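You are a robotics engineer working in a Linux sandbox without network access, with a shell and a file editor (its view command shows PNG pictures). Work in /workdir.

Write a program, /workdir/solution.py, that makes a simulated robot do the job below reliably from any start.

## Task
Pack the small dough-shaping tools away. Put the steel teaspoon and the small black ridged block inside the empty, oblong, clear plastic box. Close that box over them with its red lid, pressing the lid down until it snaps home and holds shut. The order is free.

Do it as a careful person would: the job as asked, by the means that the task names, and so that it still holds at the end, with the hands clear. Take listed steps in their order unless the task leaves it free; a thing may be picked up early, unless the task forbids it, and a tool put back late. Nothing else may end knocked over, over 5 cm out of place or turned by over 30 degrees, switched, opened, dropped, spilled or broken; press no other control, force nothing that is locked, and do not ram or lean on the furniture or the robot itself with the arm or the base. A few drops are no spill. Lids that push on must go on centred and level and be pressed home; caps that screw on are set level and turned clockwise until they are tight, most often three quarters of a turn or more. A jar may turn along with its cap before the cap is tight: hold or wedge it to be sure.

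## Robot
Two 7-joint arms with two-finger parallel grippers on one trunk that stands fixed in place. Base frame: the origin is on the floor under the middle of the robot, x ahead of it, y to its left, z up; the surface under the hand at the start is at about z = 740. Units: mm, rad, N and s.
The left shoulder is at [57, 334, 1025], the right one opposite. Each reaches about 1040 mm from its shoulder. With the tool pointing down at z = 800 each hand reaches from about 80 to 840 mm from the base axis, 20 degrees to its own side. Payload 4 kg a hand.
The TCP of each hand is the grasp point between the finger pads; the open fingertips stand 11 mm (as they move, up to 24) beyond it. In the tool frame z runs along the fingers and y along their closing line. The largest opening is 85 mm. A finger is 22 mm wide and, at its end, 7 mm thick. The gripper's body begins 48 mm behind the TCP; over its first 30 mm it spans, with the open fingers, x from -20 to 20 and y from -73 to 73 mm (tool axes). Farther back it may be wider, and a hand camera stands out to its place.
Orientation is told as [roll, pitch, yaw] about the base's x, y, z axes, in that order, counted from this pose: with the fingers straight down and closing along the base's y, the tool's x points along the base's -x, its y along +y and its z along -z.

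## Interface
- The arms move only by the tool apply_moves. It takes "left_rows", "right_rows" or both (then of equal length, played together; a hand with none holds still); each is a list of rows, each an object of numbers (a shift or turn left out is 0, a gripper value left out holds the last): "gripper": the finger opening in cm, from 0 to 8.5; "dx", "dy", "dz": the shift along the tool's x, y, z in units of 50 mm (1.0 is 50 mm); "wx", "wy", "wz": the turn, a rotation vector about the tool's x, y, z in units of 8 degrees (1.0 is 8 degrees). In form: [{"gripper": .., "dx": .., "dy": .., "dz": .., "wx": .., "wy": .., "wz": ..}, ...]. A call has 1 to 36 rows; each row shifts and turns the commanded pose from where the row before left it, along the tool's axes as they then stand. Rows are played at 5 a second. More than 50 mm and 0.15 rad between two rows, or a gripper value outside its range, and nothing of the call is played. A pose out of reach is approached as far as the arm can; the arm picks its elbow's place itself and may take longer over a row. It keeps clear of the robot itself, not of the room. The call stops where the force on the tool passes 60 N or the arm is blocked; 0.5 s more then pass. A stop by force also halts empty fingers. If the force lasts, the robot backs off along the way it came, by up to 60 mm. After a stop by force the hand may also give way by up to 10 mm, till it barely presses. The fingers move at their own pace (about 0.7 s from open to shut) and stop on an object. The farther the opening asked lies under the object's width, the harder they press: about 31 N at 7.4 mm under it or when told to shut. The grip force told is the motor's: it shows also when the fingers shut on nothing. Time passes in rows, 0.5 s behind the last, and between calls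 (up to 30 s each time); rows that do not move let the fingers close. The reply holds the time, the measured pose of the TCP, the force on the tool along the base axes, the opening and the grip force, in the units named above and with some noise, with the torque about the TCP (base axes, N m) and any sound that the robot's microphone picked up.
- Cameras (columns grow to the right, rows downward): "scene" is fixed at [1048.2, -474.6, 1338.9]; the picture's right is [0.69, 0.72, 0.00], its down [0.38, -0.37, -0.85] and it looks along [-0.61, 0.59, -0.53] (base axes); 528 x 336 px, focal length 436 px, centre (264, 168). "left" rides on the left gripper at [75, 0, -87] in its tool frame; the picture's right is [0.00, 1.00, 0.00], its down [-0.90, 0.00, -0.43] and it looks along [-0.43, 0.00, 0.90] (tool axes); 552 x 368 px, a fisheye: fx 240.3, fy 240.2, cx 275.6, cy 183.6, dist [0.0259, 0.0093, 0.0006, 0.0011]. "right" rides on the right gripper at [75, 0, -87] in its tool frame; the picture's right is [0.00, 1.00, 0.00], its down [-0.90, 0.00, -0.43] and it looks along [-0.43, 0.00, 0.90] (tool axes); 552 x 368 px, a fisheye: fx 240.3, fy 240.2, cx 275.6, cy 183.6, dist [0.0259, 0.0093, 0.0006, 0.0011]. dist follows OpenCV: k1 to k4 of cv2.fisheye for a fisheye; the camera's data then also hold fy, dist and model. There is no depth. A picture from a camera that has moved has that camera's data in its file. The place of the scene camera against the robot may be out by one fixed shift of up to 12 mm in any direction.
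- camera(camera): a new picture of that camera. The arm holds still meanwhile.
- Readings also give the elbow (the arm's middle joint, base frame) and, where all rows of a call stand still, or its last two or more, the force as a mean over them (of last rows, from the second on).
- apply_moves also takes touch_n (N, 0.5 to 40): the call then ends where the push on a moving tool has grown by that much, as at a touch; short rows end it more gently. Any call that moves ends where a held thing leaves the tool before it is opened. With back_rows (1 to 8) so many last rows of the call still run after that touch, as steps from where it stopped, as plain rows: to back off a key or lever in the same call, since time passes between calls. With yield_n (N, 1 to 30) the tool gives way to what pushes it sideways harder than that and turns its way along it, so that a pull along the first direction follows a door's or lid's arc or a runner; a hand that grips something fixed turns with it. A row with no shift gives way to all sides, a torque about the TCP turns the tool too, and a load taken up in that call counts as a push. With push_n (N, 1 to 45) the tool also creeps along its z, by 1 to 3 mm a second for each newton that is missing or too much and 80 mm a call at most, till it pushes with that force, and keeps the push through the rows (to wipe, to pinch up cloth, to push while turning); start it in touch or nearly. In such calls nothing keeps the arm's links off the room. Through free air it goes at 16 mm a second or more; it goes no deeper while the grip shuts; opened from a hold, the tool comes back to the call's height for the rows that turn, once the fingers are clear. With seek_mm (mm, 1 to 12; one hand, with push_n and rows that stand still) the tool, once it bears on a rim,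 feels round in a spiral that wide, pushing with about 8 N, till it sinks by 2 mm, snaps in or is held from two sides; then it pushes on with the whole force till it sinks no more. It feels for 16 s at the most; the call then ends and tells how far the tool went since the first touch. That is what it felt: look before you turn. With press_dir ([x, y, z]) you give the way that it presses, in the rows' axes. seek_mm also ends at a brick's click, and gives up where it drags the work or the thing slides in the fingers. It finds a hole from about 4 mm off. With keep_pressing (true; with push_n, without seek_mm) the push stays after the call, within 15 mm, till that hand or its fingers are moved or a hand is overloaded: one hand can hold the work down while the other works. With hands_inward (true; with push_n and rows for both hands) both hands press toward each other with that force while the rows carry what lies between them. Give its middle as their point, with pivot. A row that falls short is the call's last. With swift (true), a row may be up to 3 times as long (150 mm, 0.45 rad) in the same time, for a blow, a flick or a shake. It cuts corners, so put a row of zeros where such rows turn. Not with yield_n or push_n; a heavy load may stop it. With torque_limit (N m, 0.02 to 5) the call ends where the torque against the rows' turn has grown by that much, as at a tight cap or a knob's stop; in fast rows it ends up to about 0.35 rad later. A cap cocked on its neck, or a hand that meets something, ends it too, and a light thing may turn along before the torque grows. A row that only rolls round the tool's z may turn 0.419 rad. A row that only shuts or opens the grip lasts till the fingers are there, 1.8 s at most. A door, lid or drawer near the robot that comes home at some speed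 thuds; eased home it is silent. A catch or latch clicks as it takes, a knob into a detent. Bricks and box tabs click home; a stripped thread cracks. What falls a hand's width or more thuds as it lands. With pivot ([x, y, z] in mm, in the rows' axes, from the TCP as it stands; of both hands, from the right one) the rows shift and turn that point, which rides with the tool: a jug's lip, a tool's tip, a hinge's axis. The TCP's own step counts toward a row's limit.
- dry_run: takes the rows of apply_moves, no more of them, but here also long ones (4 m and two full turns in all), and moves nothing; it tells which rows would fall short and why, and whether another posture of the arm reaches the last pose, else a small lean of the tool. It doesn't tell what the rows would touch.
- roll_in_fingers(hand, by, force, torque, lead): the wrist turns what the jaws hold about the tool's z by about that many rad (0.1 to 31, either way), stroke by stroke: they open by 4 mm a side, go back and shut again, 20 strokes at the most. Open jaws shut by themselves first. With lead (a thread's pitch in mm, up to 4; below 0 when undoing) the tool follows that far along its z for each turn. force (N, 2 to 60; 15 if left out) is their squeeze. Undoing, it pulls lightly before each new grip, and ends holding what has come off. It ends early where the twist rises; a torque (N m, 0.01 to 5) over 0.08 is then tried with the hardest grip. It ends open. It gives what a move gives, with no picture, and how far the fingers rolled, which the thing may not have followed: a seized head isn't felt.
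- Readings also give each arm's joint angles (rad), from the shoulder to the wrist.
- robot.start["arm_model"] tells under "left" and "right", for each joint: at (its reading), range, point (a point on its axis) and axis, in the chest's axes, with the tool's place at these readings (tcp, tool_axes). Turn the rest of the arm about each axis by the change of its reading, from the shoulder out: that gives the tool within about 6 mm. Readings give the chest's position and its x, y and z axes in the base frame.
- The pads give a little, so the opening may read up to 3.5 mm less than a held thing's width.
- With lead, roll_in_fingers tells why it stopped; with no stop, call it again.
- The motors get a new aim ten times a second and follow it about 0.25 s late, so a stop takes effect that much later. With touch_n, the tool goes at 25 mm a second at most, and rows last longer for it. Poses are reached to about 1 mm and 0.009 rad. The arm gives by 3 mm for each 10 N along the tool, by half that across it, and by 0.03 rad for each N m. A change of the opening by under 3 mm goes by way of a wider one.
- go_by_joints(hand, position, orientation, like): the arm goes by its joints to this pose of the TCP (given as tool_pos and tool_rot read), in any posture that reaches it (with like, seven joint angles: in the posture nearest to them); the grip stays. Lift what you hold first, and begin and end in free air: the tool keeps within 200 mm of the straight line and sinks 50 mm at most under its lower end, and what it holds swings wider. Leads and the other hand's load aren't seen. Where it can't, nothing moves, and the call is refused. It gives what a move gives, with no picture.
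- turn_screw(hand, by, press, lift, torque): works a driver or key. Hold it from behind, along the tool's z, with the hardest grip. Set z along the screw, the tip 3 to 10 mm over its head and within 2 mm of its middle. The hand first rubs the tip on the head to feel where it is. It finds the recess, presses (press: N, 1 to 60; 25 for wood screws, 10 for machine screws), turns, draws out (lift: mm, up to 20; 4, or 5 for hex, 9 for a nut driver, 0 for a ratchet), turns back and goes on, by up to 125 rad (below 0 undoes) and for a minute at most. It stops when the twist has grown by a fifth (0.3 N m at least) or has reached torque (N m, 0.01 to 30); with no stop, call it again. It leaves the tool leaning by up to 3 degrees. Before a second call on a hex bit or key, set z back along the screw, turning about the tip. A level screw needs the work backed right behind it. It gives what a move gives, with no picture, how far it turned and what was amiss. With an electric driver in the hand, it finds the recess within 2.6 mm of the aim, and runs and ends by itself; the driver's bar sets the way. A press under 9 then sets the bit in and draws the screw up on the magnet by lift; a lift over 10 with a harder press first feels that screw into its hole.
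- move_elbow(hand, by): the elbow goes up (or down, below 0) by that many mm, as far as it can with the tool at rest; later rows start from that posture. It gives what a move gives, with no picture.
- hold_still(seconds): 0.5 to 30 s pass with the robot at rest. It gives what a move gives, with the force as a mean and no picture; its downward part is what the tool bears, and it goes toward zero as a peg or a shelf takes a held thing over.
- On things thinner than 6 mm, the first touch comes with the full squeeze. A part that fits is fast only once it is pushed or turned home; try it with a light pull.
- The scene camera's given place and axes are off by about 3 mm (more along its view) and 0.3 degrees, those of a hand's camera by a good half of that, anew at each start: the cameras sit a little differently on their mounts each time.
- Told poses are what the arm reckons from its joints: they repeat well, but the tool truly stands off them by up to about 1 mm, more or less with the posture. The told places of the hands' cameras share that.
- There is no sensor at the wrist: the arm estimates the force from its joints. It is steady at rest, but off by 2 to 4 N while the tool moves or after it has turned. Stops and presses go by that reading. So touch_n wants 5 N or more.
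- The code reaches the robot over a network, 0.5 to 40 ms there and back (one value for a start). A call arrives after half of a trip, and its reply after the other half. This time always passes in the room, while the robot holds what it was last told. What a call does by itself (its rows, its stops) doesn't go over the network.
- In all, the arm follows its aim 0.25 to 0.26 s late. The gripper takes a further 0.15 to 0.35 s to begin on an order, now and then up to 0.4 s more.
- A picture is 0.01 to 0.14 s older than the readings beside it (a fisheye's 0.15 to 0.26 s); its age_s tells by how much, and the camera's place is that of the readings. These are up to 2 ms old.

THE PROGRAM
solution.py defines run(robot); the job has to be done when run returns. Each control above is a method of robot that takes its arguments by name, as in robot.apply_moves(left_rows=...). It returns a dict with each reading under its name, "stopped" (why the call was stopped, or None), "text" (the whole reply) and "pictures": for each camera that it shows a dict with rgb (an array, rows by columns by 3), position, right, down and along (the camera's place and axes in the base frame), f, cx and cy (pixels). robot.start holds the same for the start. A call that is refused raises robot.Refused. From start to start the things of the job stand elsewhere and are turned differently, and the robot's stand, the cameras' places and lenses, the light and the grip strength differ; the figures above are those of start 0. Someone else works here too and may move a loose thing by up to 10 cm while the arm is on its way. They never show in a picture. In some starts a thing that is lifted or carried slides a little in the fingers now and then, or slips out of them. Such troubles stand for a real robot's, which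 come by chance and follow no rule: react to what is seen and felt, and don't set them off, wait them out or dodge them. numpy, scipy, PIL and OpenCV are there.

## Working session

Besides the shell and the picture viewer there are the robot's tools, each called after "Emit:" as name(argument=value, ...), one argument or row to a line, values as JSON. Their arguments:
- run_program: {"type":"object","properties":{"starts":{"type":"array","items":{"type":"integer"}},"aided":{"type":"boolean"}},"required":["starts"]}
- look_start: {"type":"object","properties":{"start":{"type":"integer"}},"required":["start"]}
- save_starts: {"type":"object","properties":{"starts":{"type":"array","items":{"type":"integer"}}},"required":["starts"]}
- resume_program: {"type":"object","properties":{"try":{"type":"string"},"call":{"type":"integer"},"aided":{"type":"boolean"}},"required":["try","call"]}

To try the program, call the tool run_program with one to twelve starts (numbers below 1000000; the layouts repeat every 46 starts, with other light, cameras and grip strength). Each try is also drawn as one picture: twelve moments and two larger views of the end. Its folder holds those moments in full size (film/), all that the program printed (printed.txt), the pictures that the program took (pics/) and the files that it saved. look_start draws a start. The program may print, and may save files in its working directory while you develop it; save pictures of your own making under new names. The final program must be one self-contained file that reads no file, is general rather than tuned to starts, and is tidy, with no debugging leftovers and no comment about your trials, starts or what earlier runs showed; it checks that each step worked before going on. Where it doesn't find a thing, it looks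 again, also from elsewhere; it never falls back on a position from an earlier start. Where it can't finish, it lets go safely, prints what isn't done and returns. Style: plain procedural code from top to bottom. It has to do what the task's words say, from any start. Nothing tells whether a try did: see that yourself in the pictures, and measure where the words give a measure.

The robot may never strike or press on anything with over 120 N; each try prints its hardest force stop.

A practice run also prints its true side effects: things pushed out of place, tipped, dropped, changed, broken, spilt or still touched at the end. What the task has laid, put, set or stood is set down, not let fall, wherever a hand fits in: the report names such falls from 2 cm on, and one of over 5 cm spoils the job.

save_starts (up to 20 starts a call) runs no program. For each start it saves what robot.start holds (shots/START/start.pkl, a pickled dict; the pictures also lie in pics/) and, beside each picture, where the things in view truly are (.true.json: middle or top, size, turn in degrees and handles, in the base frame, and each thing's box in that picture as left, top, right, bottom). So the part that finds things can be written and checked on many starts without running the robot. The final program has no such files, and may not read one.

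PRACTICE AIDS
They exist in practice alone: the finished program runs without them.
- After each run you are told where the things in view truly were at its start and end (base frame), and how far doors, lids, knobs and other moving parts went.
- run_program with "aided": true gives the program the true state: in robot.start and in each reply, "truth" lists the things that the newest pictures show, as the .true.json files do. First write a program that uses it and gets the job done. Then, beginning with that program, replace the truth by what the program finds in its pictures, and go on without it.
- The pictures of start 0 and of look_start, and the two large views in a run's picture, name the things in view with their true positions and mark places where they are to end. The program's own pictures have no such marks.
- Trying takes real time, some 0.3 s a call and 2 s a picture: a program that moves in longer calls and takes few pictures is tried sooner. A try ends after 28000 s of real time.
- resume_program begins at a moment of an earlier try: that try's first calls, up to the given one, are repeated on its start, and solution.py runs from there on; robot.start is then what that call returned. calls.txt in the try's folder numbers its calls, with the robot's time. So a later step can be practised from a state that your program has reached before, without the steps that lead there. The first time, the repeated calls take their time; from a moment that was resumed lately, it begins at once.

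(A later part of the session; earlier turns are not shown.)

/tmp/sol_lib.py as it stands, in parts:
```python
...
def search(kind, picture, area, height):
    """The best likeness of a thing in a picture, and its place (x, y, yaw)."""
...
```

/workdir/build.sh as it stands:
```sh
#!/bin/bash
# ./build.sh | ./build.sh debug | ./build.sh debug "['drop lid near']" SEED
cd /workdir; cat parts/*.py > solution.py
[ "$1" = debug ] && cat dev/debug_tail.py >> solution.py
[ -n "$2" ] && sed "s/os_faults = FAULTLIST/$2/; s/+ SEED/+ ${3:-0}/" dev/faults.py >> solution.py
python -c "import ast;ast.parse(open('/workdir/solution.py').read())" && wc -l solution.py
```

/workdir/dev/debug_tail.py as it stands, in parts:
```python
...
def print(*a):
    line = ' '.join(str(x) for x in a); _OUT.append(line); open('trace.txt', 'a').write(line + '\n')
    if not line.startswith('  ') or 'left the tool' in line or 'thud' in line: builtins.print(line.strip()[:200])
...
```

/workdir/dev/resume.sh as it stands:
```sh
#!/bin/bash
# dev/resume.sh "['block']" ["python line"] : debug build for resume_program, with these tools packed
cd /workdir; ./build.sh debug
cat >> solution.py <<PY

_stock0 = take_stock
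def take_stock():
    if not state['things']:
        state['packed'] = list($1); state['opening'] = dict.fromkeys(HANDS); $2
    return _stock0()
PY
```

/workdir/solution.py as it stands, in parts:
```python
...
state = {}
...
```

```bash
cd /workdir; cut -c1-150 runs/052_start76/trace.txt | grep -v "rim breaks" | head -60; grep -n "snap" runs/052_start76/trace.txt
```

```text
  #29 survey block at [749.2 120.8 747. ] yaw 5 err [ 4.2 -3.2] -0.8 truez 746.0 tilt 180
  #29 survey lid at [ 785.4 -221.7  753. ] yaw -90 err [ 5.4 -1.7] -0.1 truez 753.0 tilt 3
  #29 survey box at [760.5  33.  801. ] yaw 123 err [ 4.5 -1. ] 0.2 truez 770.0 tilt 0
  #29 edge 608.0
  #29 plan block ('left', 0.17, 1, 1)
  #32 spot block at [746.9 123.8 747. ] yaw 1 err [ 1.9 -0.2] -5.0 truez 746.0 tilt 180
  #36 touch_down None z 762.3 w 80.4
  #37 grip left block 61.6
      #38 t=176.6 left stop=row 5 (left hand): the held thing left the tool [] F=[-0.1, -0.6, 0.9] w=0.0
While putting the spoon and the block in the box: the block is not in the grip, which reads 0.0 mm
  #39 released [array([746.6, 125.1, 825.9])]
  #43 spot lid at [ 784.2 -220.9  753. ] yaw -90 err [ 4.2 -0.9] -0.2 truez 753.0 tilt 3
  #47 spot box at [758.5  32.2 801. ] yaw 123 err [ 2.5 -1.8] 0.3 truez 770.0 tilt 0
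  #49 spot block at [750.3 124.  747. ] yaw -6 err [ 2.3 -1. ] -0.1 truez 746.0 tilt 180
  #49 plan block ('left', 0.17, 1, 1)
  #51 spot block at [752.  124.4 747. ] yaw -10 err [ 4.  -0.6] -3.9 truez 746.0 tilt 180
  #51 plan block ('left', 0.35, 1, 1)
  #53 spot block at [749.8 123.5 747. ] yaw -5 err [ 1.8 -1.5] 0.6 truez 746.0 tilt 180
  #57 touch_down None z 762.6 w 80.0
  #58 grip left block 60.0
  #61 spot box at [758.9  34.5 801. ] yaw 123 err [2.9 0.5] 0.4 truez 770.0 tilt 0
      #64 t=221.0 left stop=row 13 (left hand): TOUCH [] F=[-0.3, -1.0, -0.4] w=60.0
  #64 touch_down 3.661981053188356 z 783.8 w 60.0
  #65 released [array([760. ,  34.8, 783.6])]
  #69 spot box at [758.7  32.4 801. ] yaw 123 err [ 2.7 -1.6] 0.4 truez 770.0 tilt 0
  #69 spot block None (true [772.0, 44.0, 757.0])
  #69 in box block True
  #69 rearrange ['lid'] ('box', array([-75., -45.,   0.]))
  #71 spot box at [758.4  32.3 801. ] yaw 123 err [ 2.4 -1.7] 0.4 truez 770.0 tilt 0
  #71 rearrange ['lid'] ('box', array([-75., -45.,   0.]))
  #75 touch_down None z 800.4 w 35.2
  #76 grip left box 7.2
  #78 released [array([630.9,  -8.4, 805.7])]
  #82 spot box at [684.6 -15.1 801. ] yaw 123 err [ 2.6 -2.1] -0.4 truez 770.0 tilt 0
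  #82 shifted box [-75. -45.   0.] box shift [-73.8 -47.4   0. ]
  #82 rearrange ['lid'] ('lid', array([-45., -15.,   0.]))
  #85 spot lid at [ 784.3 -221.3  753. ] yaw -90 err [ 4.3 -1.3] -0.2 truez 753.0 tilt 3
  #85 rearrange ['lid'] ('lid', array([-45., -15.,   0.]))
      #89 t=259.2 right stop=row 8 (right hand): TOUCH [] F=[-0.2, 0.4, 2.6] w=39.6
  #89 touch_down 0.9477324912272707 z 783.4 w 39.6
  #89 touch lid right lean 8
  #95 spot lid at [ 738.4 -233.4  753. ] yaw -90 err [ 3.4 -0.4] -0.6 truez 753.0 tilt 3
  #95 shifted lid [-45. -15.   0.] box shift [-73.8 -47.4   0. ]
  #97 spot box at [682.6  -9.  801. ] yaw 122 err [0.6 4. ] -0.7 truez 770.0 tilt 0
  #99 spot box at [683.9 -17.5 801. ] yaw 123 err [ 1.9 -4.5] -0.5 truez 770.0 tilt 0
  #99 MEASURE right box at [683.2 -13.2 801. ] yaw 122 err [ 1.2 -0.2] -0.6 truez 770.0 tilt 0
  #101 spot lid at [ 736.6 -234.8  753. ] yaw -90 err [ 1.6 -1.8] -0.6 truez 753.0 tilt 3
  #103 spot lid at [ 736.6 -230.8  753. ] yaw -90 err [1.6 2.2] -0.7 truez 753.0 tilt 3
  #103 MEASURE right lid at [ 736.6 -232.8  753. ] yaw -90 err [1.6 0.2] -0.7 truez 753.0 tilt 3
  #107 touch_down None z 768.9 w 40.4
  #111 grip right lid 50.0
  #112 in hand [94.7  1.8  7.5] [0.6 0.8 0.7] F [-1.   2.  -0.7] dz 0.2 lid z 754.9 lid at [ 734.4 -238.9  754.9] yaw -91 err [-0.6 -1.9] -0.5 truez 7
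  #115 spot box at [686.3 -15.4 801. ] yaw 122 err [ 4.3 -2.4] -0.6 truez 770.0 tilt 0
  #117 in hand [95.3  2.1  7.7] [0.6 0.5 0.8] F [ 0.4  0.4 -0.8] dz 0.6 lid z 892.3 lid at [665.4  11.9 892.3] yaw -59 err [ 0.4 -3.1] -0.7 truez 890.
      #122 t=319.7 right stop=row 3 (right hand): TOUCH [] F=[-0.9, -1.0, 1.4] w=50.0
  #122 touch_down -3.0799798120477817 z 808.9 w 50.0
  #123 released [array([637.1,  61.4, 808.5])]
  #128 spot lid at [689.8 -16.4 801. ] yaw -58 err [3.8 0.6] -0.2 truez 801.0 tilt 0
      #132 t=335.0 right stop=row 8 (right hand): TOUCH [] F=[-0.4, -0.8, 1.4] w=0.0
  #132 touch_down -1.2363520850167333 z 829.5 w 0.0
63:      #134 t=337.0 right stop= ['heard: snap'] F=[-5.2, -2.5, 15.6] w=0.0
```

```bash
cd /workdir && dev/resume.sh "['spoon']" "state['taken'].add('block')" && cat >> solution.py <<'E'

_loc = locate
def locate(kind, picture, *a):
    if kind == "block" and "block" in state["things"] and not state["box shift"].any():
        return 0.0, None
    return _loc(kind, picture, *a)
E
```

```text
1462 solution.py
```

Emit:
resume_program(
  try="runs/051_start76",
  call=57,
  aided=true,
)

```text
start 76: the program ran to its end; ended at 628 s after 331 calls; force stops 0; side effects: none; picture: runs/053_start76/film.png
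truly, at the start (base frame, mm): teaspoon middle [726.0, 267.0, 747.0], turned 105.0 degrees; food box top [756.0, 34.0, 744.0], turned 123.0 degrees; small ridged block middle [891.0, 258.0, 746.0], turned -87.0 degrees; food box middle [756.0, 34.0, 770.0], turned 123.0 degrees
truly, at the end (base frame, mm): teaspoon middle [748.0, 29.0, 751.0], turned 122.0 degrees; food box top [747.0, 28.0, 744.0], turned 123.0 degrees; food box middle [747.0, 28.0, 770.0], turned 123.0 degrees
While putting the spoon and the block in the box: the block is out of sight
While putting the spoon and the block in the box: can't find the block
While putting the spoon and the block in the box: can't find the block
#221 t=446.1 left stop=row 5 (left hand): the held thing left the tool [] F=[-0.3, 0.5, 2.0] w=0.0
While putting the spoon and the block in the box: the block is not in the grip, which reads 0.0 mm
END clock 628.0 calls 331 cpu 47
```

```bash
cd /workdir && grep -E "shifted|While|snap|survey block" runs/053_start76/trace.txt | cut -c1-150; ./build.sh debug "['drop block near','drop spoon near','drop block rim','drop block near','drop spoon near','drop lid near']" 5
```

```text
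  #29 survey block at [749.5 118.2 747. ] yaw 2 err [ 4.5 -5.8] -4.5 truez 746.0 tilt 180
While putting the spoon and the block in the box: the block is out of sight
While putting the spoon and the block in the box: can't find the block
While putting the spoon and the block in the box: can't find the block
  #187 shifted box [-75.   0.   0.] box shift [-75.2  -1.6   0. ]
  #201 survey block at [748.9 119.1 747. ] yaw 6 err [ 3.9 -4.9] -0.3 truez 746.0 tilt 180
  #213 shifted block [-15.  75.   0.] box shift [-75.2  -1.6   0. ]
While putting the spoon and the block in the box: the block is not in the grip, which reads 0.0 mm
  #263 shifted box [  0. -45.   0.] box shift [-73.8 -47.5   0. ]
  #276 shifted lid [-45. -15.   0.] box shift [-73.8 -47.5   0. ]
      #315 t=601.6 right stop= ['heard: snap'] F=[-4.8, -1.4, 17.7] w=0.0
  #330 shifted lid [62.1 47.4 -0. ] box shift [-10.7  -8.6   0. ]
1514 solution.py
```

Emit:
run_program(
  starts=[117,118,119,120,121,122,123,124,125,126,127,138],
  aided=true,
)

```text
start 117: the program ran to its end; ended at 296 s after 162 calls; force stops 0; side effects: none; picture: runs/054_start117/film.png
truly, at the start (base frame, mm): teaspoon middle [679.0, 318.0, 747.0], turned -65.0 degrees; food box top [899.0, 42.0, 744.0], turned -9.0 degrees; small ridged block middle [789.0, 342.0, 746.0], turned 123.0 degrees; food box middle [899.0, 42.0, 770.0], turned -9.0 degrees; lid middle [680.0, -170.0, 753.0], turned -90.0 degrees
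truly, at the end (base frame, mm): food box middle [879.0, 101.0, 770.0], turned -11.0 degrees
While putting the spoon and the block in the box: the box is not in the grip, which reads 0.0 mm
FAULT #55 drop block near at gap -20
While putting the spoon and the block in the box: the left hand stopped short: the held thing left the tool (injected)
END clock 295.6 calls 162 cpu 31

start 118: the program ran to its end; ended at 231 s after 127 calls; force stops 0; side effects: none; picture: runs/054_start118/film.png
truly, at the start (base frame, mm): teaspoon middle [628.0, 314.0, 747.0], turned 120.0 degrees; food box top [781.0, 137.0, 744.0], turned 56.0 degrees; small ridged block middle [719.0, 417.0, 746.0], turned -103.0 degrees; food box middle [781.0, 137.0, 770.0], turned 56.0 degrees; lid middle [680.0, -170.0, 753.0], turned -90.0 degrees
truly, at the end (base frame, mm): teaspoon middle [775.0, 133.0, 757.0], turned -113.0 degrees; food box middle [773.0, 133.0, 770.0], turned 55.0 degrees; lid middle [773.0, 133.0, 799.0], turned 55.0 degrees
FAULT #40 drop spoon near at gap -31
While putting the spoon and the block in the box: the left hand stopped short: the held thing left the tool (injected)
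END clock 230.7 calls 127 cpu 27

start 119: the program ran to its end; ended at 405 s after 239 calls; force stops 0; side effects: none; picture: runs/054_start119/film.png
truly, at the start (base frame, mm): teaspoon middle [843.0, 165.0, 747.0], turned 44.0 degrees; food box top [710.0, -54.0, 744.0], turned 167.0 degrees; small ridged block middle [865.0, 281.0, 746.0], turned 126.0 degrees; food box middle [710.0, -54.0, 770.0], turned 167.0 degrees; lid middle [780.0, -220.0, 753.0], turned -90.0 degrees
truly, at the end (base frame, mm): teaspoon middle [717.0, -58.0, 751.0], turned -14.0 degrees; food box top [718.0, -55.0, 744.0], turned 166.0 degrees; small ridged block middle [723.0, -76.0, 757.0], turned -14.0 degrees; food box middle [718.0, -55.0, 770.0], turned 166.0 degrees; lid middle [718.0, -55.0, 799.0], turned -13.0 degrees
#34 t=68.2 left stop=row 5 (left hand): the held thing left the tool [] F=[-0.2, -0.6, 1.0] w=0.0
While putting the spoon and the block in the box: the spoon is not in the grip, which reads 0.0 mm
FAULT #85 drop block near at gap 13
#86 t=148.4 left stop=row 13 (left hand): the held thing left the tool [] F=[1.2, 0.8, 2.0] w=0.0
While putting the spoon and the block in the box: the left hand stopped short: the held thing left the tool (injected)
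#107 t=179.6 left stop=row 11 (left hand): the held thing left the tool [] F=[-1.2, 1.7, -0.4] w=0.0
While putting the spoon and the block in the box: the left hand stopped short: stopped in row 11 (left hand): the held thing left the tool; the commanded pose is now the measured one
#167 t=281.0 right stop=row 7 (right hand): the held thing left the tool [] F=[-0.5, 0.2, 1.1] w=0.0
While shutting the box: the right hand stopped short: stopped in row 7 (right hand): the held thing left the tool; the commanded pose is now the measured one
#192 t=324.2 right stop=row 8 (right hand): the held thing left the tool [] F=[0.8, 0.0, -0.6] w=0.0
While shutting the box: the right hand stopped short: stopped in row 8 (right hand): the held thing left the tool; the commanded pose is now the measured one
END clock 404.6 calls 239 cpu 31

start 120: the program ran to its end; ended at 215 s after 117 calls; force stops 0; side effects: none; picture: runs/054_start120/film.png
truly, at the start (base frame, mm): teaspoon middle [684.0, 324.0, 747.0], turned -172.0 degrees; food box top [709.0, 134.0, 744.0], turned 154.0 degrees; small ridged block middle [819.0, 420.0, 746.0], turned -145.0 degrees; food box middle [709.0, 134.0, 770.0], turned 154.0 degrees
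truly, at the end (base frame, mm): teaspoon middle [716.0, 133.0, 758.0], turned 155.0 degrees; food box top [715.0, 132.0, 744.0], turned 154.0 degrees; small ridged block middle [693.0, 140.0, 750.0], turned 7.0 degrees; food box middle [715.0, 132.0, 770.0], turned 154.0 degrees; lid middle [715.0, 132.0, 799.0], turned -26.0 degrees
FAULT #23 drop block rim at gap -25
While putting the spoon and the block in the box: the left hand stopped short: the held thing left the tool (injected)
END clock 214.7 calls 117 cpu 23

start 121: the program ran to its end; ended at 278 s after 154 calls; force stops 0; side effects: none; picture: runs/054_start121/film.png
truly, at the start (base frame, mm): teaspoon middle [736.0, 141.0, 747.0], turned -51.0 degrees; food box top [866.0, -52.0, 744.0], turned 179.0 degrees; small ridged block middle [849.0, 108.0, 746.0], turned 42.0 degrees; food box middle [866.0, -52.0, 770.0], turned 179.0 degrees; lid middle [730.0, -270.0, 753.0], turned -90.0 degrees
truly, at the end (base frame, mm): teaspoon middle [860.0, -52.0, 751.0], turned -2.0 degrees; food box top [860.0, -51.0, 744.0], turned 178.0 degrees; small ridged block middle [862.0, -69.0, 757.0], turned -4.0 degrees; food box middle [860.0, -51.0, 770.0], turned 178.0 degrees
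FAULT #67 drop block near at gap 17
While putting the spoon and the block in the box: the left hand stopped short: the held thing left the tool (injected)
END clock 278.5 calls 154 cpu 27

start 122: the program ran to its end; ended at 381 s after 220 calls; force stops 0; side effects: none; picture: runs/054_start122/film.png
truly, at the start (base frame, mm): teaspoon middle [726.0, 267.0, 747.0], turned 105.0 degrees; food box top [756.0, 34.0, 744.0], turned 123.0 degrees; small ridged block middle [891.0, 258.0, 746.0], turned -87.0 degrees; food box middle [756.0, 34.0, 770.0], turned 123.0 degrees; lid middle [780.0, -220.0, 753.0], turned -90.0 degrees
truly, at the end (base frame, mm): teaspoon middle [745.0, 31.0, 751.0], turned -59.0 degrees; food box top [746.0, 32.0, 744.0], turned 122.0 degrees; food box middle [746.0, 32.0, 770.0], turned 122.0 degrees
While putting the spoon and the block in the box: the spoon is not in the grip, which reads 0.0 mm
FAULT #43 drop spoon near at gap -17
While putting the spoon and the block in the box: the left hand stopped short: the held thing left the tool (injected)
While putting the spoon and the block in the box: the spoon has caught on the rim
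END clock 381.2 calls 220 cpu 32

start 123: the program ran to its end; ended at 334 s after 200 calls; force stops 0; side effects: none; picture: runs/054_start123/film.png
truly, at the start (base frame, mm): teaspoon middle [665.0, 502.0, 747.0], turned 19.0 degrees; food box top [686.0, 108.0, 744.0], turned 178.0 degrees; small ridged block middle [777.0, 320.0, 746.0], turned -144.0 degrees; food box middle [686.0, 108.0, 770.0], turned 178.0 degrees; lid middle [680.0, -220.0, 753.0], turned -90.0 degrees
truly, at the end (base frame, mm): teaspoon middle [695.0, 109.0, 751.0], turned -10.0 degrees; food box top [695.0, 108.0, 744.0], turned 177.0 degrees; small ridged block middle [691.0, 96.0, 757.0], turned -16.0 degrees; food box middle [695.0, 108.0, 770.0], turned 177.0 degrees; lid middle [695.0, 108.0, 799.0], turned -3.0 degrees
While putting the spoon and the block in the box: the block is not in the grip, which reads 50.0 mm
#23 t=53.0 left stop=row 3 (left hand): the held thing left the tool [] F=[1.2, 0.1, 1.1] w=0.0
FAULT #47 drop block near at gap -0
While putting the spoon and the block in the box: the left hand stopped short: the held thing left the tool (injected)
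#71 t=128.8 left stop=row 7 (left hand): the held thing left the tool [] F=[2.1, -0.6, -0.7] w=0.0
While putting the spoon and the block in the box: the left hand stopped short: stopped in row 7 (left hand): the held thing left the tool; the commanded pose is now the measured one
#151 t=248.6 right stop=row 9 (right hand): the held thing left the tool [] F=[-0.8, -0.5, -0.7] w=0.0
While shutting the box: the right hand stopped short: stopped in row 9 (right hand): the held thing left the tool; the commanded pose is now the measured one
END clock 334.1 calls 200 cpu 29

start 124: the program ran to its end; ended at 285 s after 151 calls; force stops 0; side effects: none; picture: runs/054_start124/film.png
truly, at the start (base frame, mm): teaspoon middle [630.0, 285.0, 747.0], turned 1.0 degrees; food box top [635.0, 7.0, 744.0], turned -121.0 degrees; small ridged block middle [922.0, -19.0, 746.0], turned 109.0 degrees; food box middle [635.0, 7.0, 770.0], turned -121.0 degrees; lid middle [730.0, -270.0, 753.0], turned -90.0 degrees
truly, at the end (base frame, mm): food box top [639.0, 12.0, 744.0], turned -121.0 degrees; food box middle [639.0, 12.0, 770.0], turned -121.0 degrees; lid middle [639.0, 12.0, 799.0], turned 59.0 degrees
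While putting the spoon and the block in the box: the spoon is not in the grip, which reads 0.0 mm
FAULT #90 drop block near at gap -31
While putting the spoon and the block in the box: the left hand stopped short: the held thing left the tool (injected)
END clock 284.5 calls 151 cpu 26

start 125: the program ran to its end; ended at 255 s after 142 calls; force stops 0; side effects: none; picture: runs/054_start125/film.png
truly, at the start (base frame, mm): teaspoon middle [759.0, 276.0, 747.0], turned 73.0 degrees; food box top [978.0, 70.0, 744.0], turned -42.0 degrees; small ridged block middle [698.0, 366.0, 746.0], turned -88.0 degrees; food box middle [978.0, 70.0, 770.0], turned -42.0 degrees
truly, at the end (base frame, mm): food box middle [966.0, 68.0, 770.0], turned -34.0 degrees
FAULT #35 drop block near at gap -18
While putting the spoon and the block in the box: the left hand stopped short: the held thing left the tool (injected)
END clock 254.6 calls 142 cpu 26

start 126: the program ran to its end; ended at 594 s after 346 calls; force stops 0; side effects: none; picture: runs/054_start126/film.png
truly, at the start (base frame, mm): teaspoon middle [871.0, 259.0, 747.0], turned -145.0 degrees; food box top [807.0, 56.0, 744.0], turned 59.0 degrees; small ridged block middle [738.0, 395.0, 746.0], turned 164.0 degrees; food box middle [807.0, 56.0, 770.0], turned 59.0 degrees
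truly, at the end (base frame, mm): teaspoon middle [687.0, 40.0, 760.0], turned -129.0 degrees; food box top [686.0, 43.0, 744.0], turned 61.0 degrees; small ridged block middle [695.0, 35.0, 750.0], turned -120.0 degrees; food box middle [686.0, 43.0, 770.0], turned 61.0 degrees
While putting the spoon and the block in the box: the block is not in the grip, which reads 49.6 mm
#23 t=53.4 left stop=row 3 (left hand): the held thing left the tool [] F=[-1.0, -1.7, 2.1] w=0.0
While putting the spoon and the block in the box: the block is not in the grip, which reads 52.4 mm
#48 t=93.9 left stop=row 3 (left hand): the held thing left the tool [] F=[1.0, -0.1, 1.5] w=0.0
While putting the spoon and the block in the box: the spoon is not in the grip, which reads 0.0 mm
#136 t=239.6 left stop=row 5 (left hand): the held thing left the tool [] F=[-1.5, -0.3, 0.8] w=0.0
While putting the spoon and the block in the box: the spoon is not in the grip, which reads 0.0 mm
FAULT #198 drop lid near at gap -4
While shutting the box: the right hand stopped short: the held thing left the tool (injected)
While shutting the box: no hand can bring the lid to the box
While shutting the box: the fingertips missed the lid
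While shutting the box: the fingertips missed the lid
While shutting the box: the fingertips missed the lid
While shutting the box: the fingertips missed the lid
While shutting the box: the fingertips missed the lid
While shutting the box: the fingertips missed the lid
While shutting the box: no hand can bring the lid to the box
While shutting the box: the fingertips missed the lid
Not done: shutting the box; sliding the box back
END clock 593.8 calls 346 cpu 47

start 127: the program ran to its end; ended at 419 s after 246 calls; force stops 0; side effects: none; picture: runs/054_start127/film.png
truly, at the start (base frame, mm): teaspoon middle [730.0, 266.0, 747.0], turned -2.0 degrees; food box top [914.0, 150.0, 744.0], turned 2.0 degrees; small ridged block middle [802.0, 478.0, 746.0], turned 157.0 degrees; food box middle [914.0, 150.0, 770.0], turned 2.0 degrees
truly, at the end (base frame, mm): food box middle [899.0, 147.0, 770.0], turned 1.0 degrees
While putting the spoon and the block in the box: the block is not in the grip, which reads 59.6 mm
#36 t=78.0 left stop=row 5 (left hand): the held thing left the tool [] F=[1.2, 0.7, 0.7] w=0.0
While putting the spoon and the block in the box: the block is not in the grip, which reads 60.0 mm
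#61 t=117.0 left stop=row 4 (left hand): the held thing left the tool [] F=[0.9, -1.7, 1.4] w=0.0
#104 t=186.1 left stop=row 9 (left hand): the held thing left the tool [] F=[-0.3, 0.7, 0.1] w=0.0
While putting the spoon and the block in the box: the left hand stopped short: stopped in row 9 (left hand): the held thing left the tool; the commanded pose is now the measured one
FAULT #169 drop lid near at gap 27
While shutting the box: the right hand stopped short: the held thing left the tool (injected)
END clock 419.3 calls 246 cpu 34

start 138: the program ran to its end; ended at 252 s after 154 calls; force stops 0; side effects: none; picture: runs/054_start138/film.png
truly, at the start (base frame, mm): teaspoon middle [714.0, 323.0, 747.0], turned -166.0 degrees; food box top [695.0, 55.0, 744.0], turned 147.0 degrees; small ridged block middle [591.0, 205.0, 746.0], turned 74.0 degrees; food box middle [695.0, 55.0, 770.0], turned 147.0 degrees; lid middle [680.0, -220.0, 753.0], turned -90.0 degrees
truly, at the end (base frame, mm): teaspoon middle [619.0, 79.0, 751.0], turned 147.0 degrees; food box top [620.0, 79.0, 744.0], turned 147.0 degrees; food box middle [620.0, 79.0, 770.0], turned 147.0 degrees; lid middle [620.0, 79.0, 799.0], turned -32.0 degrees
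#22 t=54.9 left stop=row 5 (left hand): the held thing left the tool [] F=[-0.4, -0.5, -0.6] w=0.0
While putting the spoon and the block in the box: the block is not in the grip, which reads 0.0 mm
FAULT #43 drop block near at gap -28
While putting the spoon and the block in the box: the left hand stopped short: the held thing left the tool (injected)
END clock 252.4 calls 154 cpu 28
```

```bash
cd /workdir; sed -n '/FAULT #198/,$p' runs/054_start126/trace.txt | cut -c1-170 | head -70
```

```text
FAULT #198 drop lid near at gap -4
While shutting the box: the right hand stopped short: the held thing left the tool (injected)
  #202 released [array([638.6, -45.5, 864. ])]
  #205 spot lid None (true [798.0, -61.0, 748.0])
  #207 spot lid None (true [798.0, -61.0, 748.0])
  #209 spot lid None (true [798.0, -61.0, 748.0])
  #224 survey lid at [798.8 -58.  753. ] yaw -144 err [0.8 3. ] 179.1 truez 748.0 tilt 180
  #224 edge 604.0
  #226 spot box at [699.5  56.9 801. ] yaw 61 err [ 0.5 -2.1] -0.4 truez 770.0 tilt 0
  #226 rearrange ['lid'] ('box', array([-15., -15.,   0.]))
  #228 spot box at [699.4  56.4 801. ] yaw 61 err [ 0.4 -2.6] -0.4 truez 770.0 tilt 0
  #228 rearrange ['lid'] ('box', array([-15., -15.,   0.]))
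  #232 touch_down None z 801.2 w 35.2
  #233 grip left box 7.2
  #235 released [array([650.3,  61.1, 806.8])]
  #239 spot box at [686.6  40.6 801. ] yaw 61 err [ 0.6 -2.4] -0.4 truez 770.0 tilt 0
  #239 shifted box [-15. -15.   0.] box shift [-122.9   -8.8    0. ]
While shutting the box: no hand can bring the lid to the box
  #242 spot lid at [798.4 -59.  753. ] yaw 36 err [0.4 2. ] -0.6 truez 748.0 tilt 180
  #245 spot box at [687.1  40.  801. ] yaw 61 err [ 1.1 -3. ] -0.4 truez 770.0 tilt 0
  #245 rearrange ['lid'] ('lid', array([-15., -15.,   0.]))
  #248 spot lid at [798.8 -58.4 753. ] yaw 36 err [0.8 2.6] -0.6 truez 748.0 tilt 180
  #248 rearrange ['lid'] ('lid', array([-15., -15.,   0.]))
  #252 touch_down None z 774.0 w 40.0
While shutting the box: the fingertips missed the lid
  #256 spot lid at [799.8 -58.  753. ] yaw 36 err [1.8 3. ] -0.7 truez 748.0 tilt 180
  #259 spot box at [686.6  40.9 801. ] yaw 61 err [ 0.6 -2.1] -0.3 truez 770.0 tilt 0
  #259 rearrange ['lid'] ('lid', array([-15., -15.,   0.]))
  #262 spot lid at [800.3 -57.3 753. ] yaw 36 err [2.3 3.7] -0.7 truez 748.0 tilt 180
  #262 rearrange ['lid'] ('lid', array([-15., -15.,   0.]))
  #266 touch_down None z 774.2 w 40.0
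While shutting the box: the fingertips missed the lid
  #270 spot lid at [799.6 -57.7 753. ] yaw 36 err [1.6 3.3] -0.7 truez 748.0 tilt 180
  #273 spot box at [686.8  40.8 801. ] yaw 61 err [ 0.8 -2.2] -0.4 truez 770.0 tilt 0
  #273 rearrange ['lid'] ('lid', array([-15., -15.,   0.]))
  #276 spot lid at [800.  -57.5 753. ] yaw 36 err [2.  3.5] -0.7 truez 748.0 tilt 180
  #276 rearrange ['lid'] ('lid', array([-15., -15.,   0.]))
  #280 touch_down None z 773.3 w 40.0
While shutting the box: the fingertips missed the lid
  #284 spot lid at [799.6 -58.  753. ] yaw 36 err [1.6 3. ] -0.6 truez 748.0 tilt 180
  #287 spot box at [686.8  40.9 801. ] yaw 61 err [ 0.8 -2.1] -0.4 truez 770.0 tilt 0
  #287 rearrange ['lid'] ('lid', array([-15., -15.,   0.]))
  #290 spot lid at [798.7 -58.6 753. ] yaw 36 err [0.7 2.4] -0.7 truez 748.0 tilt 180
  #290 rearrange ['lid'] ('lid', array([-15., -15.,   0.]))
  #294 touch_down None z 773.2 w 40.0
While shutting the box: the fingertips missed the lid
  #298 spot lid at [799.8 -57.8 753. ] yaw 36 err [1.8 3.2] -0.6 truez 748.0 tilt 180
  #301 spot box at [687.3  38.5 801. ] yaw 61 err [ 1.3 -4.5] -0.5 truez 770.0 tilt 0
  #301 rearrange ['lid'] ('lid', array([-15., -15.,   0.]))
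  #304 spot lid at [800.2 -56.9 753. ] yaw 36 err [2.2 4.1] -0.7 truez 748.0 tilt 180
  #304 rearrange ['lid'] ('lid', array([-15., -15.,   0.]))
  #308 touch_down None z 772.7 w 40.4
While shutting the box: the fingertips missed the lid
  #312 spot lid at [799.7 -57.9 753. ] yaw 36 err [1.7 3.1] -0.7 truez 748.0 tilt 180
  #315 spot box at [687.1  40.5 801. ] yaw 61 err [ 1.1 -2.5] -0.4 truez 770.0 tilt 0
  #315 rearrange ['lid'] ('lid', array([-15., -15.,   0.]))
  #318 spot lid at [798.4 -58.7 753. ] yaw 36 err [0.4 2.3] -0.7 truez 748.0 tilt 180
  #318 rearrange ['lid'] ('lid', array([-15., -15.,   0.]))
  #322 touch_down None z 772.8 w 40.0
While shutting the box: the fingertips missed the lid
  #326 spot lid at [799.7 -57.7 753. ] yaw 36 err [1.7 3.3] -0.7 truez 748.0 tilt 180
  #329 spot box at [686.6  39.5 801. ] yaw 61 err [ 0.6 -3.5] -0.5 truez 770.0 tilt 0
  #329 rearrange ['lid'] ('lid', array([-15., -15.,   0.]))
  #332 spot lid at [798.9 -58.7 753. ] yaw -144 err [0.9 2.3] 179.4 truez 748.0 tilt 180
While shutting the box: no hand can bring the lid to the box
  #334 spot lid at [798.2 -58.9 753. ] yaw 36 err [0.2 2.1] -0.7 truez 748.0 tilt 180
  #337 spot box at [686.8  40.3 801. ] yaw 61 err [ 0.8 -2.7] -0.4 truez 770.0 tilt 0
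  #337 rearrange ['lid'] ('lid', array([-15., -15.,   0.]))
  #340 spot lid at [800.1 -57.4 753. ] yaw 36 err [2.1 3.6] -0.6 truez 748.0 tilt 180
  #340 rearrange ['lid'] ('lid', array([-15., -15.,   0.]))
```

View /workdir/runs/054_start126/film.png

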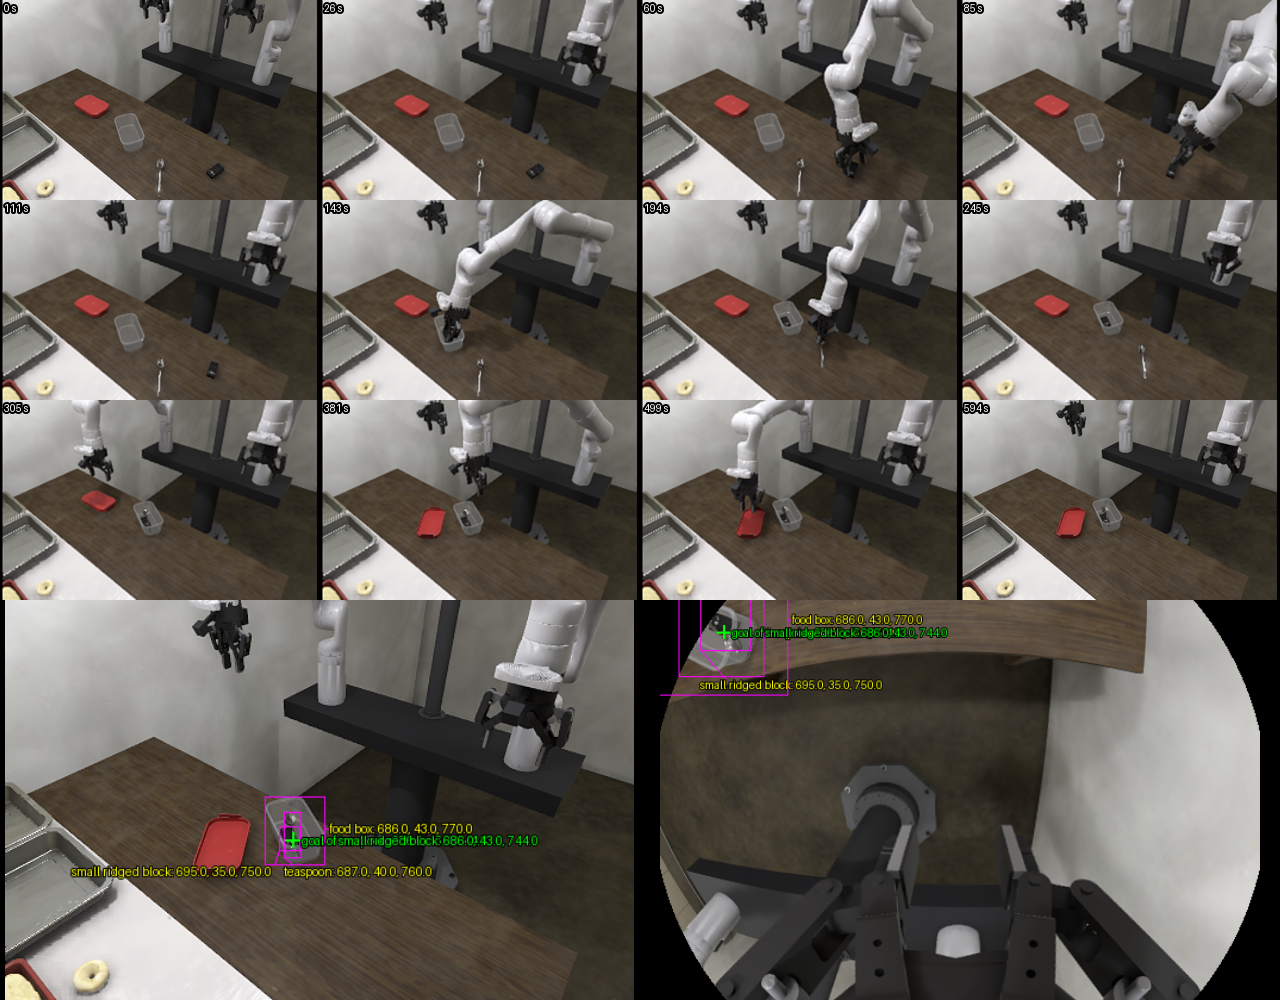

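```bash
cd /workdir && python - <<'E'
import glob,re,json,os
import numpy as np
rows=[]
for f in sorted(glob.glob('runs/0*/trace.txt')):
    L=open(f).read().split('\n')
    for i,l in enumerate(L):
        if l.startswith('While shutting') and 'left the tool' in l:
            inj='injected' in l
            rel=[x for x in L[i:i+3] if 'released' in x]
            nxt=[x for x in L[i:i+12] if re.search(r'(spot|survey) lid at',x)]
            box=[x for x in L[:i] if 'MEASURE' in x and 'box' in x]
            print(f[5:-10], 'INJ ' if inj else 'real', rel[0].split('released')[1][8:32] if rel else '', '|', re.sub(r'err.*truez','z',nxt[0].split('lid at')[1]) if nxt else None, '| box', box[-1].split(' at ')[1][:22] if box else '')
E
```

```text
027_start21 INJ   |  [663.4 159.7 753. ] yaw -98 z 778.0 tilt 40 | box [581.8 190.9 801. ] ya
027_start23 INJ   |  [677.5 279.5 801. ] yaw 50 z 807.0 tilt 10 | box [682.7 302.3 801. ] ya
027_start27 INJ   |  [ 679.8 -119.8  753. ] yaw 161 z 778.0 tilt 40 | box [706.8 -53.5 801. ] ya
028_start48 INJ   |  [703.9 -41.5 753. ] yaw 94 z 778.0 tilt 40 | box [620.  -24.2 801. ] ya
028_start50 INJ   |  [752.8  20.8 753. ] yaw -67 z 784.0 tilt 25 | box [729.2 131.4 801. ] ya
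028_start51 INJ   |  [818.6   2.2 753. ] yaw 40 z 753.0 tilt 3 | box [733.9  79.  801. ] ya
028_start54 real  |  [ 625.6 -165.6  753. ] yaw -91 z 753.0 tilt 3 | box [581.8 253.2 801. ] ya
028_start67 INJ   |  [664.7 156.2 753. ] yaw -102 z 778.0 tilt 40 | box [581.5 190.1 801. ] ya
030_start70 real  |  [ 618.  -200.7  753. ] yaw -90 z 753.0 tilt 3 | box [742.3  94.6 801. ] ya
043_start102 real [717.4, -95.1, 866.3])] |  [ 729.1 -171.4  753. ] yaw -88 z 753.0 tilt 3 | box [673.2  14.2 801. ] ya
043_start72 INJ  [705.3, -52.5, 871.2])] |  [789.3 -84.8 753. ] yaw -12 z 753.0 tilt 3 | box [616.1  89.5 801. ] ya
043_start72 real [710.9, -57.5, 869.4])] |  [788.2 -84.1 753. ] yaw -12 z 753.0 tilt 3 | box [615.8  90.2 801. ] ya
043_start73 INJ  [ 622. , -138.5,  872.6] |  [ 726.2 -198.   753. ] yaw -15 z 753.0 tilt 3 | box [709.2 -53.7 801. ] ya
043_start74 real [667. , -27.4, 869. ])] |  [ 659.6 -117.6  753. ] yaw -89 z 753.0 tilt 3 | box [709.9 134.3 801. ] ya
043_start94 real [ 733.3, -170.4,  868. ] |  [ 726.3 -260.4  753. ] yaw -89 z 753.0 tilt 3 | box [619.8 -24.9 801. ] ya
043_start94 real [ 727.4, -167.5,  868.4] |  [ 727.5 -265.8  753. ] yaw -91 z 753.0 tilt 3 | box [619.6 -24.9 801. ] ya
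043_start95 INJ  [ 743.8, -108.8,  873.1] |  [ 817.9 -148.   753. ] yaw -25 z 753.0 tilt 3 | box [655.9  28.9 801. ] ya
043_start98 INJ  [ 666.3, -147.4,  871.6] |  [ 737.8 -215.1  753. ] yaw -51 z 753.0 tilt 3 | box [692.1  -1.6 801. ] ya
045_start96 real [648.7, -36.9, 867.2])] |  [ 647.5 -131.5  753. ] yaw -89 z 753.0 tilt 3 | box [731.1 127.7 801. ] ya
051_start111 real [634.3, -93.8, 871.4])] |  [ 683.  -181.3  753. ] yaw -68 z 753.0 tilt 3 | box [589.8 139.  801. ] ya
051_start77 real [655.6, -70.7, 873.9])] |  [ 728.5 -170.9  753. ] yaw -50 z 753.0 tilt 3 | box [686.1 108.4 801. ] ya
051_start77 real [663.1, -87.7, 867.6])] |  [ 733.2 -171.3  753. ] yaw -51 z 753.0 tilt 3 | box [685.6 107.9 801. ] ya
051_start78 real [ 735.5, -173.7,  867.3] |  [ 739.6 -240.5  753. ] yaw -100 z 753.0 tilt 3 | box [633.1   5.  801. ] ya
054_start119 real [ 715. , -186.5,  867.2] |  [ 737.8 -271.8  753. ] yaw -91 z 753.0 tilt 3 | box [710.4 -53.6 801. ] ya
054_start119 real [ 710.1, -193.4,  867.9] |  [ 735.6 -275.5  753. ] yaw -91 z 753.0 tilt 3 | box [710.5 -53.2 801. ] ya
054_start123 real [ 668.7, -106.3,  868.2] |  [ 686.4 -191.3  753. ] yaw -100 z 753.0 tilt 3 | box [687.5 109.3 801. ] ya
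054_start126 INJ  [638.6, -45.5, 864. ])] |  [798.8 -58.  753. ] yaw -144 z 748.0 tilt 180 | box [699.4  59.6 801. ] ya
054_start127 INJ  [622.9,  52.1, 868.2])] |  [721.3   3.7 753. ] yaw 3 z 753.0 tilt 3 | box [723.2  94.6 801. ] ya
```

```bash
cd /workdir; ./build.sh debug
```

```text
1462 solution.py
```

Emit:
run_program(
  starts=[139,140,141,142,143,144,145,146,147,148,149,150],
)

```text
start 139: the program ran to its end; ended at 171 s after 92 calls; force stops 0; side effects: none; picture: runs/055_start139/film.png
truly, at the start (base frame, mm): teaspoon middle [728.0, 209.0, 747.0], turned 90.0 degrees; food box top [623.0, 20.0, 744.0], turned -101.0 degrees; small ridged block middle [630.0, 249.0, 746.0], turned -102.0 degrees; food box middle [623.0, 20.0, 770.0], turned -101.0 degrees; lid middle [730.0, -220.0, 753.0], turned -90.0 degrees
truly, at the end (base frame, mm): food box top [627.0, 27.0, 744.0], turned -102.0 degrees; food box middle [627.0, 27.0, 770.0], turned -102.0 degrees; lid middle [627.0, 27.0, 799.0], turned 78.0 degrees
END clock 171.3 calls 92 cpu 26

start 140: the program ran to its end; ended at 258 s after 138 calls; force stops 0; side effects: none; picture: runs/055_start140/film.png
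truly, at the start (base frame, mm): teaspoon middle [796.0, 145.0, 747.0], turned -128.0 degrees; food box top [620.0, -25.0, 744.0], turned 106.0 degrees; small ridged block middle [871.0, -193.0, 746.0], turned -80.0 degrees; food box middle [620.0, -25.0, 770.0], turned 106.0 degrees
truly, at the end (base frame, mm): teaspoon middle [617.0, -18.0, 751.0], turned 106.0 degrees; food box top [617.0, -18.0, 744.0], turned 107.0 degrees; small ridged block middle [632.0, -11.0, 757.0], turned -79.0 degrees; food box middle [617.0, -18.0, 770.0], turned 107.0 degrees; lid middle [617.0, -18.0, 799.0], turned 107.0 degrees
While putting the spoon and the block in the box: the block is not in the grip, which reads 0.0 mm
END clock 257.8 calls 138 cpu 28

start 141: the program ran to its end; ended at 359 s after 197 calls; force stops 0; side effects: none; picture: runs/055_start141/film.png
truly, at the start (base frame, mm): teaspoon middle [965.0, 156.0, 747.0], turned 156.0 degrees; food box top [803.0, 85.0, 744.0], turned -66.0 degrees; small ridged block middle [929.0, -10.0, 746.0], turned -98.0 degrees; food box middle [803.0, 85.0, 770.0], turned -66.0 degrees; lid middle [730.0, -170.0, 753.0], turned -90.0 degrees
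truly, at the end (base frame, mm): teaspoon middle [791.0, 84.0, 751.0], turned 114.0 degrees; food box top [792.0, 84.0, 744.0], turned -66.0 degrees; food box middle [792.0, 84.0, 770.0], turned -66.0 degrees
While putting the spoon and the block in the box: the block is out of sight
While putting the spoon and the block in the box: the block is not in the grip, which reads 0.0 mm
END clock 358.7 calls 197 cpu 40

start 142: the program ran to its end; ended at 301 s after 167 calls; force stops 0; side effects: none; picture: runs/055_start142/film.png
truly, at the start (base frame, mm): teaspoon middle [767.0, 465.0, 747.0], turned 56.0 degrees; food box top [729.0, 127.0, 744.0], turned -104.0 degrees; small ridged block middle [881.0, 311.0, 746.0], turned -75.0 degrees; food box middle [729.0, 127.0, 770.0], turned -104.0 degrees
truly, at the end (base frame, mm): teaspoon middle [728.0, 120.0, 751.0], turned -104.0 degrees; food box top [729.0, 120.0, 744.0], turned -104.0 degrees; food box middle [729.0, 120.0, 770.0], turned -104.0 degrees; lid middle [729.0, 120.0, 799.0], turned -104.0 degrees
#22 t=53.0 left stop=row 5 (left hand): the held thing left the tool [] F=[1.4, 0.2, -0.2] w=0.0
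While putting the spoon and the block in the box: the block is not in the grip, which reads 0.0 mm
#118 t=212.3 left stop=row 8 (left hand): the held thing left the tool [] F=[1.5, 1.1, -1.4] w=0.0
While shutting the box: the left hand stopped short: stopped in row 8 (left hand): the held thing left the tool; the commanded pose is now the measured one
END clock 301.3 calls 167 cpu 30

start 143: the program ran to its end; ended at 261 s after 151 calls; force stops 0; side effects: none; picture: runs/055_start143/film.png
truly, at the start (base frame, mm): teaspoon middle [730.0, 276.0, 747.0], turned 23.0 degrees; food box top [735.0, 80.0, 744.0], turned -153.0 degrees; small ridged block middle [587.0, 250.0, 746.0], turned -8.0 degrees; food box middle [735.0, 80.0, 770.0], turned -153.0 degrees; lid middle [730.0, -220.0, 753.0], turned -90.0 degrees
truly, at the end (base frame, mm): food box top [742.0, 85.0, 744.0], turned -153.0 degrees; food box middle [742.0, 85.0, 770.0], turned -153.0 degrees; lid middle [742.0, 85.0, 799.0], turned 27.0 degrees
#23 t=57.7 left stop=row 9 (left hand): the held thing left the tool [] F=[0.0, -2.1, 0.8] w=0.0
While putting the spoon and the block in the box: the left hand stopped short: stopped in row 9 (left hand): the held thing left the tool; the commanded pose is now the measured one
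While putting the spoon and the block in the box: the spoon is not in the grip, which reads 0.0 mm
#80 t=143.0 left stop=row 5 (left hand): the held thing left the tool [] F=[1.0, -0.2, -1.7] w=0.0
While putting the spoon and the block in the box: the spoon is not in the grip, which reads 0.0 mm
END clock 261.3 calls 151 cpu 30

start 144: the program ran to its end; ended at 192 s after 104 calls; force stops 0; side effects: none; picture: runs/055_start144/film.png
truly, at the start (base frame, mm): teaspoon middle [619.0, 371.0, 747.0], turned 32.0 degrees; food box top [691.0, -1.0, 744.0], turned 140.0 degrees; small ridged block middle [913.0, 142.0, 746.0], turned -7.0 degrees; food box middle [691.0, -1.0, 770.0], turned 140.0 degrees; lid middle [730.0, -220.0, 753.0], turned -90.0 degrees
truly, at the end (base frame, mm): teaspoon middle [694.0, -2.0, 751.0], turned -40.0 degrees; food box top [694.0, -2.0, 744.0], turned 141.0 degrees; small ridged block middle [681.0, 7.0, 759.0], turned -41.0 degrees; food box middle [694.0, -2.0, 770.0], turned 141.0 degrees; lid middle [694.0, -2.0, 799.0], turned -39.0 degrees
END clock 191.9 calls 104 cpu 28

start 145: the program ran to its end; ended at 226 s after 119 calls; force stops 0; side effects: none; picture: runs/055_start145/film.png
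truly, at the start (base frame, mm): teaspoon middle [617.0, 229.0, 747.0], turned -142.0 degrees; food box top [650.0, -41.0, 744.0], turned 120.0 degrees; small ridged block middle [762.0, 125.0, 746.0], turned -136.0 degrees; food box middle [650.0, -41.0, 770.0], turned 120.0 degrees; lid middle [680.0, -270.0, 753.0], turned -90.0 degrees
truly, at the end (base frame, mm): teaspoon middle [652.0, -46.0, 757.0], turned 120.0 degrees; food box top [653.0, -46.0, 744.0], turned 120.0 degrees; small ridged block middle [654.0, -50.0, 750.0], turned -60.0 degrees; food box middle [653.0, -46.0, 770.0], turned 120.0 degrees; lid middle [653.0, -46.0, 799.0], turned -60.0 degrees
#70 t=136.0 right stop=row 2 (right hand): the held thing left the tool [] F=[2.0, -2.4, 1.8] w=0.0
While shutting the box: the right hand stopped short: stopped in row 2 (right hand): the held thing left the tool; the commanded pose is now the measured one
END clock 226.4 calls 119 cpu 30

start 146: the program ran to its end; ended at 217 s after 124 calls; force stops 0; side effects: none; picture: runs/055_start146/film.png
truly, at the start (base frame, mm): teaspoon middle [808.0, 209.0, 747.0], turned 166.0 degrees; food box top [582.0, 253.0, 744.0], turned -48.0 degrees; small ridged block middle [709.0, 438.0, 746.0], turned -140.0 degrees; food box middle [582.0, 253.0, 770.0], turned -48.0 degrees
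truly, at the end (base frame, mm): teaspoon middle [587.0, 247.0, 757.0], turned 131.0 degrees; food box top [589.0, 248.0, 744.0], turned -48.0 degrees; small ridged block middle [595.0, 246.0, 750.0], turned -46.0 degrees; food box middle [589.0, 248.0, 770.0], turned -48.0 degrees; lid middle [589.0, 248.0, 799.0], turned -48.0 degrees
While putting the spoon and the block in the box: the block is not in the grip, which reads 0.0 mm
END clock 216.8 calls 124 cpu 29

start 147: the program ran to its end; ended at 385 s after 212 calls; force stops 0; side effects: none; picture: runs/055_start147/film.png
truly, at the start (base frame, mm): teaspoon middle [747.0, 172.0, 747.0], turned 57.0 degrees; food box top [891.0, -56.0, 744.0], turned 41.0 degrees; small ridged block middle [936.0, 228.0, 746.0], turned 147.0 degrees; food box middle [891.0, -56.0, 770.0], turned 41.0 degrees
truly, at the end (base frame, mm): teaspoon middle [885.0, -56.0, 751.0], turned 31.0 degrees; food box top [883.0, -53.0, 744.0], turned 41.0 degrees; food box middle [883.0, -53.0, 770.0], turned 41.0 degrees
While putting the spoon and the block in the box: the spoon is not in the grip, which reads 0.0 mm
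#89 t=175.9 left stop=row 8 (left hand): the held thing left the tool [] F=[-0.5, 0.6, -1.6] w=0.0
While putting the spoon and the block in the box: the left hand stopped short: stopped in row 8 (left hand): the held thing left the tool; the commanded pose is now the measured one
#108 t=206.1 left stop=row 10 (left hand): the held thing left the tool [] F=[0.5, -0.1, 0.2] w=0.0
While putting the spoon and the block in the box: the left hand stopped short: stopped in row 10 (left hand): the held thing left the tool; the commanded pose is now the measured one
END clock 384.6 calls 212 cpu 36

start 148: the program ran to its end; ended at 225 s after 118 calls; force stops 0; side effects: none; picture: runs/055_start148/film.png
truly, at the start (base frame, mm): teaspoon middle [669.0, 198.0, 747.0], turned 27.0 degrees; food box top [880.0, 148.0, 744.0], turned 8.0 degrees; small ridged block middle [702.0, 350.0, 746.0], turned -21.0 degrees; food box middle [880.0, 148.0, 770.0], turned 8.0 degrees
truly, at the end (base frame, mm): 
END clock 224.8 calls 118 cpu 33

start 149: the program ran to its end; ended at 295 s after 167 calls; force stops 0; side effects: none; picture: runs/055_start149/film.png
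truly, at the start (base frame, mm): teaspoon middle [765.0, 337.0, 747.0], turned 102.0 degrees; food box top [721.0, -46.0, 744.0], turned -68.0 degrees; small ridged block middle [864.0, 223.0, 746.0], turned -116.0 degrees; food box middle [721.0, -46.0, 770.0], turned -68.0 degrees; lid middle [780.0, -270.0, 753.0], turned -90.0 degrees
truly, at the end (base frame, mm): teaspoon middle [720.0, -36.0, 757.0], turned 111.0 degrees; food box top [717.0, -37.0, 744.0], turned -69.0 degrees; small ridged block middle [729.0, -38.0, 750.0], turned -69.0 degrees; food box middle [717.0, -37.0, 770.0], turned -69.0 degrees; lid middle [717.0, -37.0, 799.0], turned 111.0 degrees
#95 t=179.6 right stop=row 9 (right hand): the held thing left the tool [] F=[0.5, 0.5, 1.1] w=0.0
While shutting the box: the right hand stopped short: stopped in row 9 (right hand): the held thing left the tool; the commanded pose is now the measured one
END clock 295.4 calls 167 cpu 31

start 150: the program ran to its end; ended at 291 s after 154 calls; force stops 0; side effects: none; picture: runs/055_start150/film.png
truly, at the start (base frame, mm): teaspoon middle [795.0, 267.0, 747.0], turned 51.0 degrees; food box top [655.0, -173.0, 744.0], turned -88.0 degrees; small ridged block middle [726.0, 143.0, 746.0], turned 67.0 degrees; food box middle [655.0, -173.0, 770.0], turned -88.0 degrees
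truly, at the end (base frame, mm): food box top [660.0, -157.0, 744.0], turned -88.0 degrees; small ridged block middle [667.0, -148.0, 758.0], turned 90.0 degrees; food box middle [660.0, -157.0, 770.0], turned -88.0 degrees; lid middle [660.0, -157.0, 799.0], turned 92.0 degrees
#23 t=57.1 left stop=row 13 (left hand): the held thing left the tool [] F=[-1.0, 0.3, -0.4] w=0.0
While putting the spoon and the block in the box: the left hand stopped short: stopped in row 13 (left hand): the held thing left the tool; the commanded pose is now the measured one
END clock 291.4 calls 154 cpu 30
```

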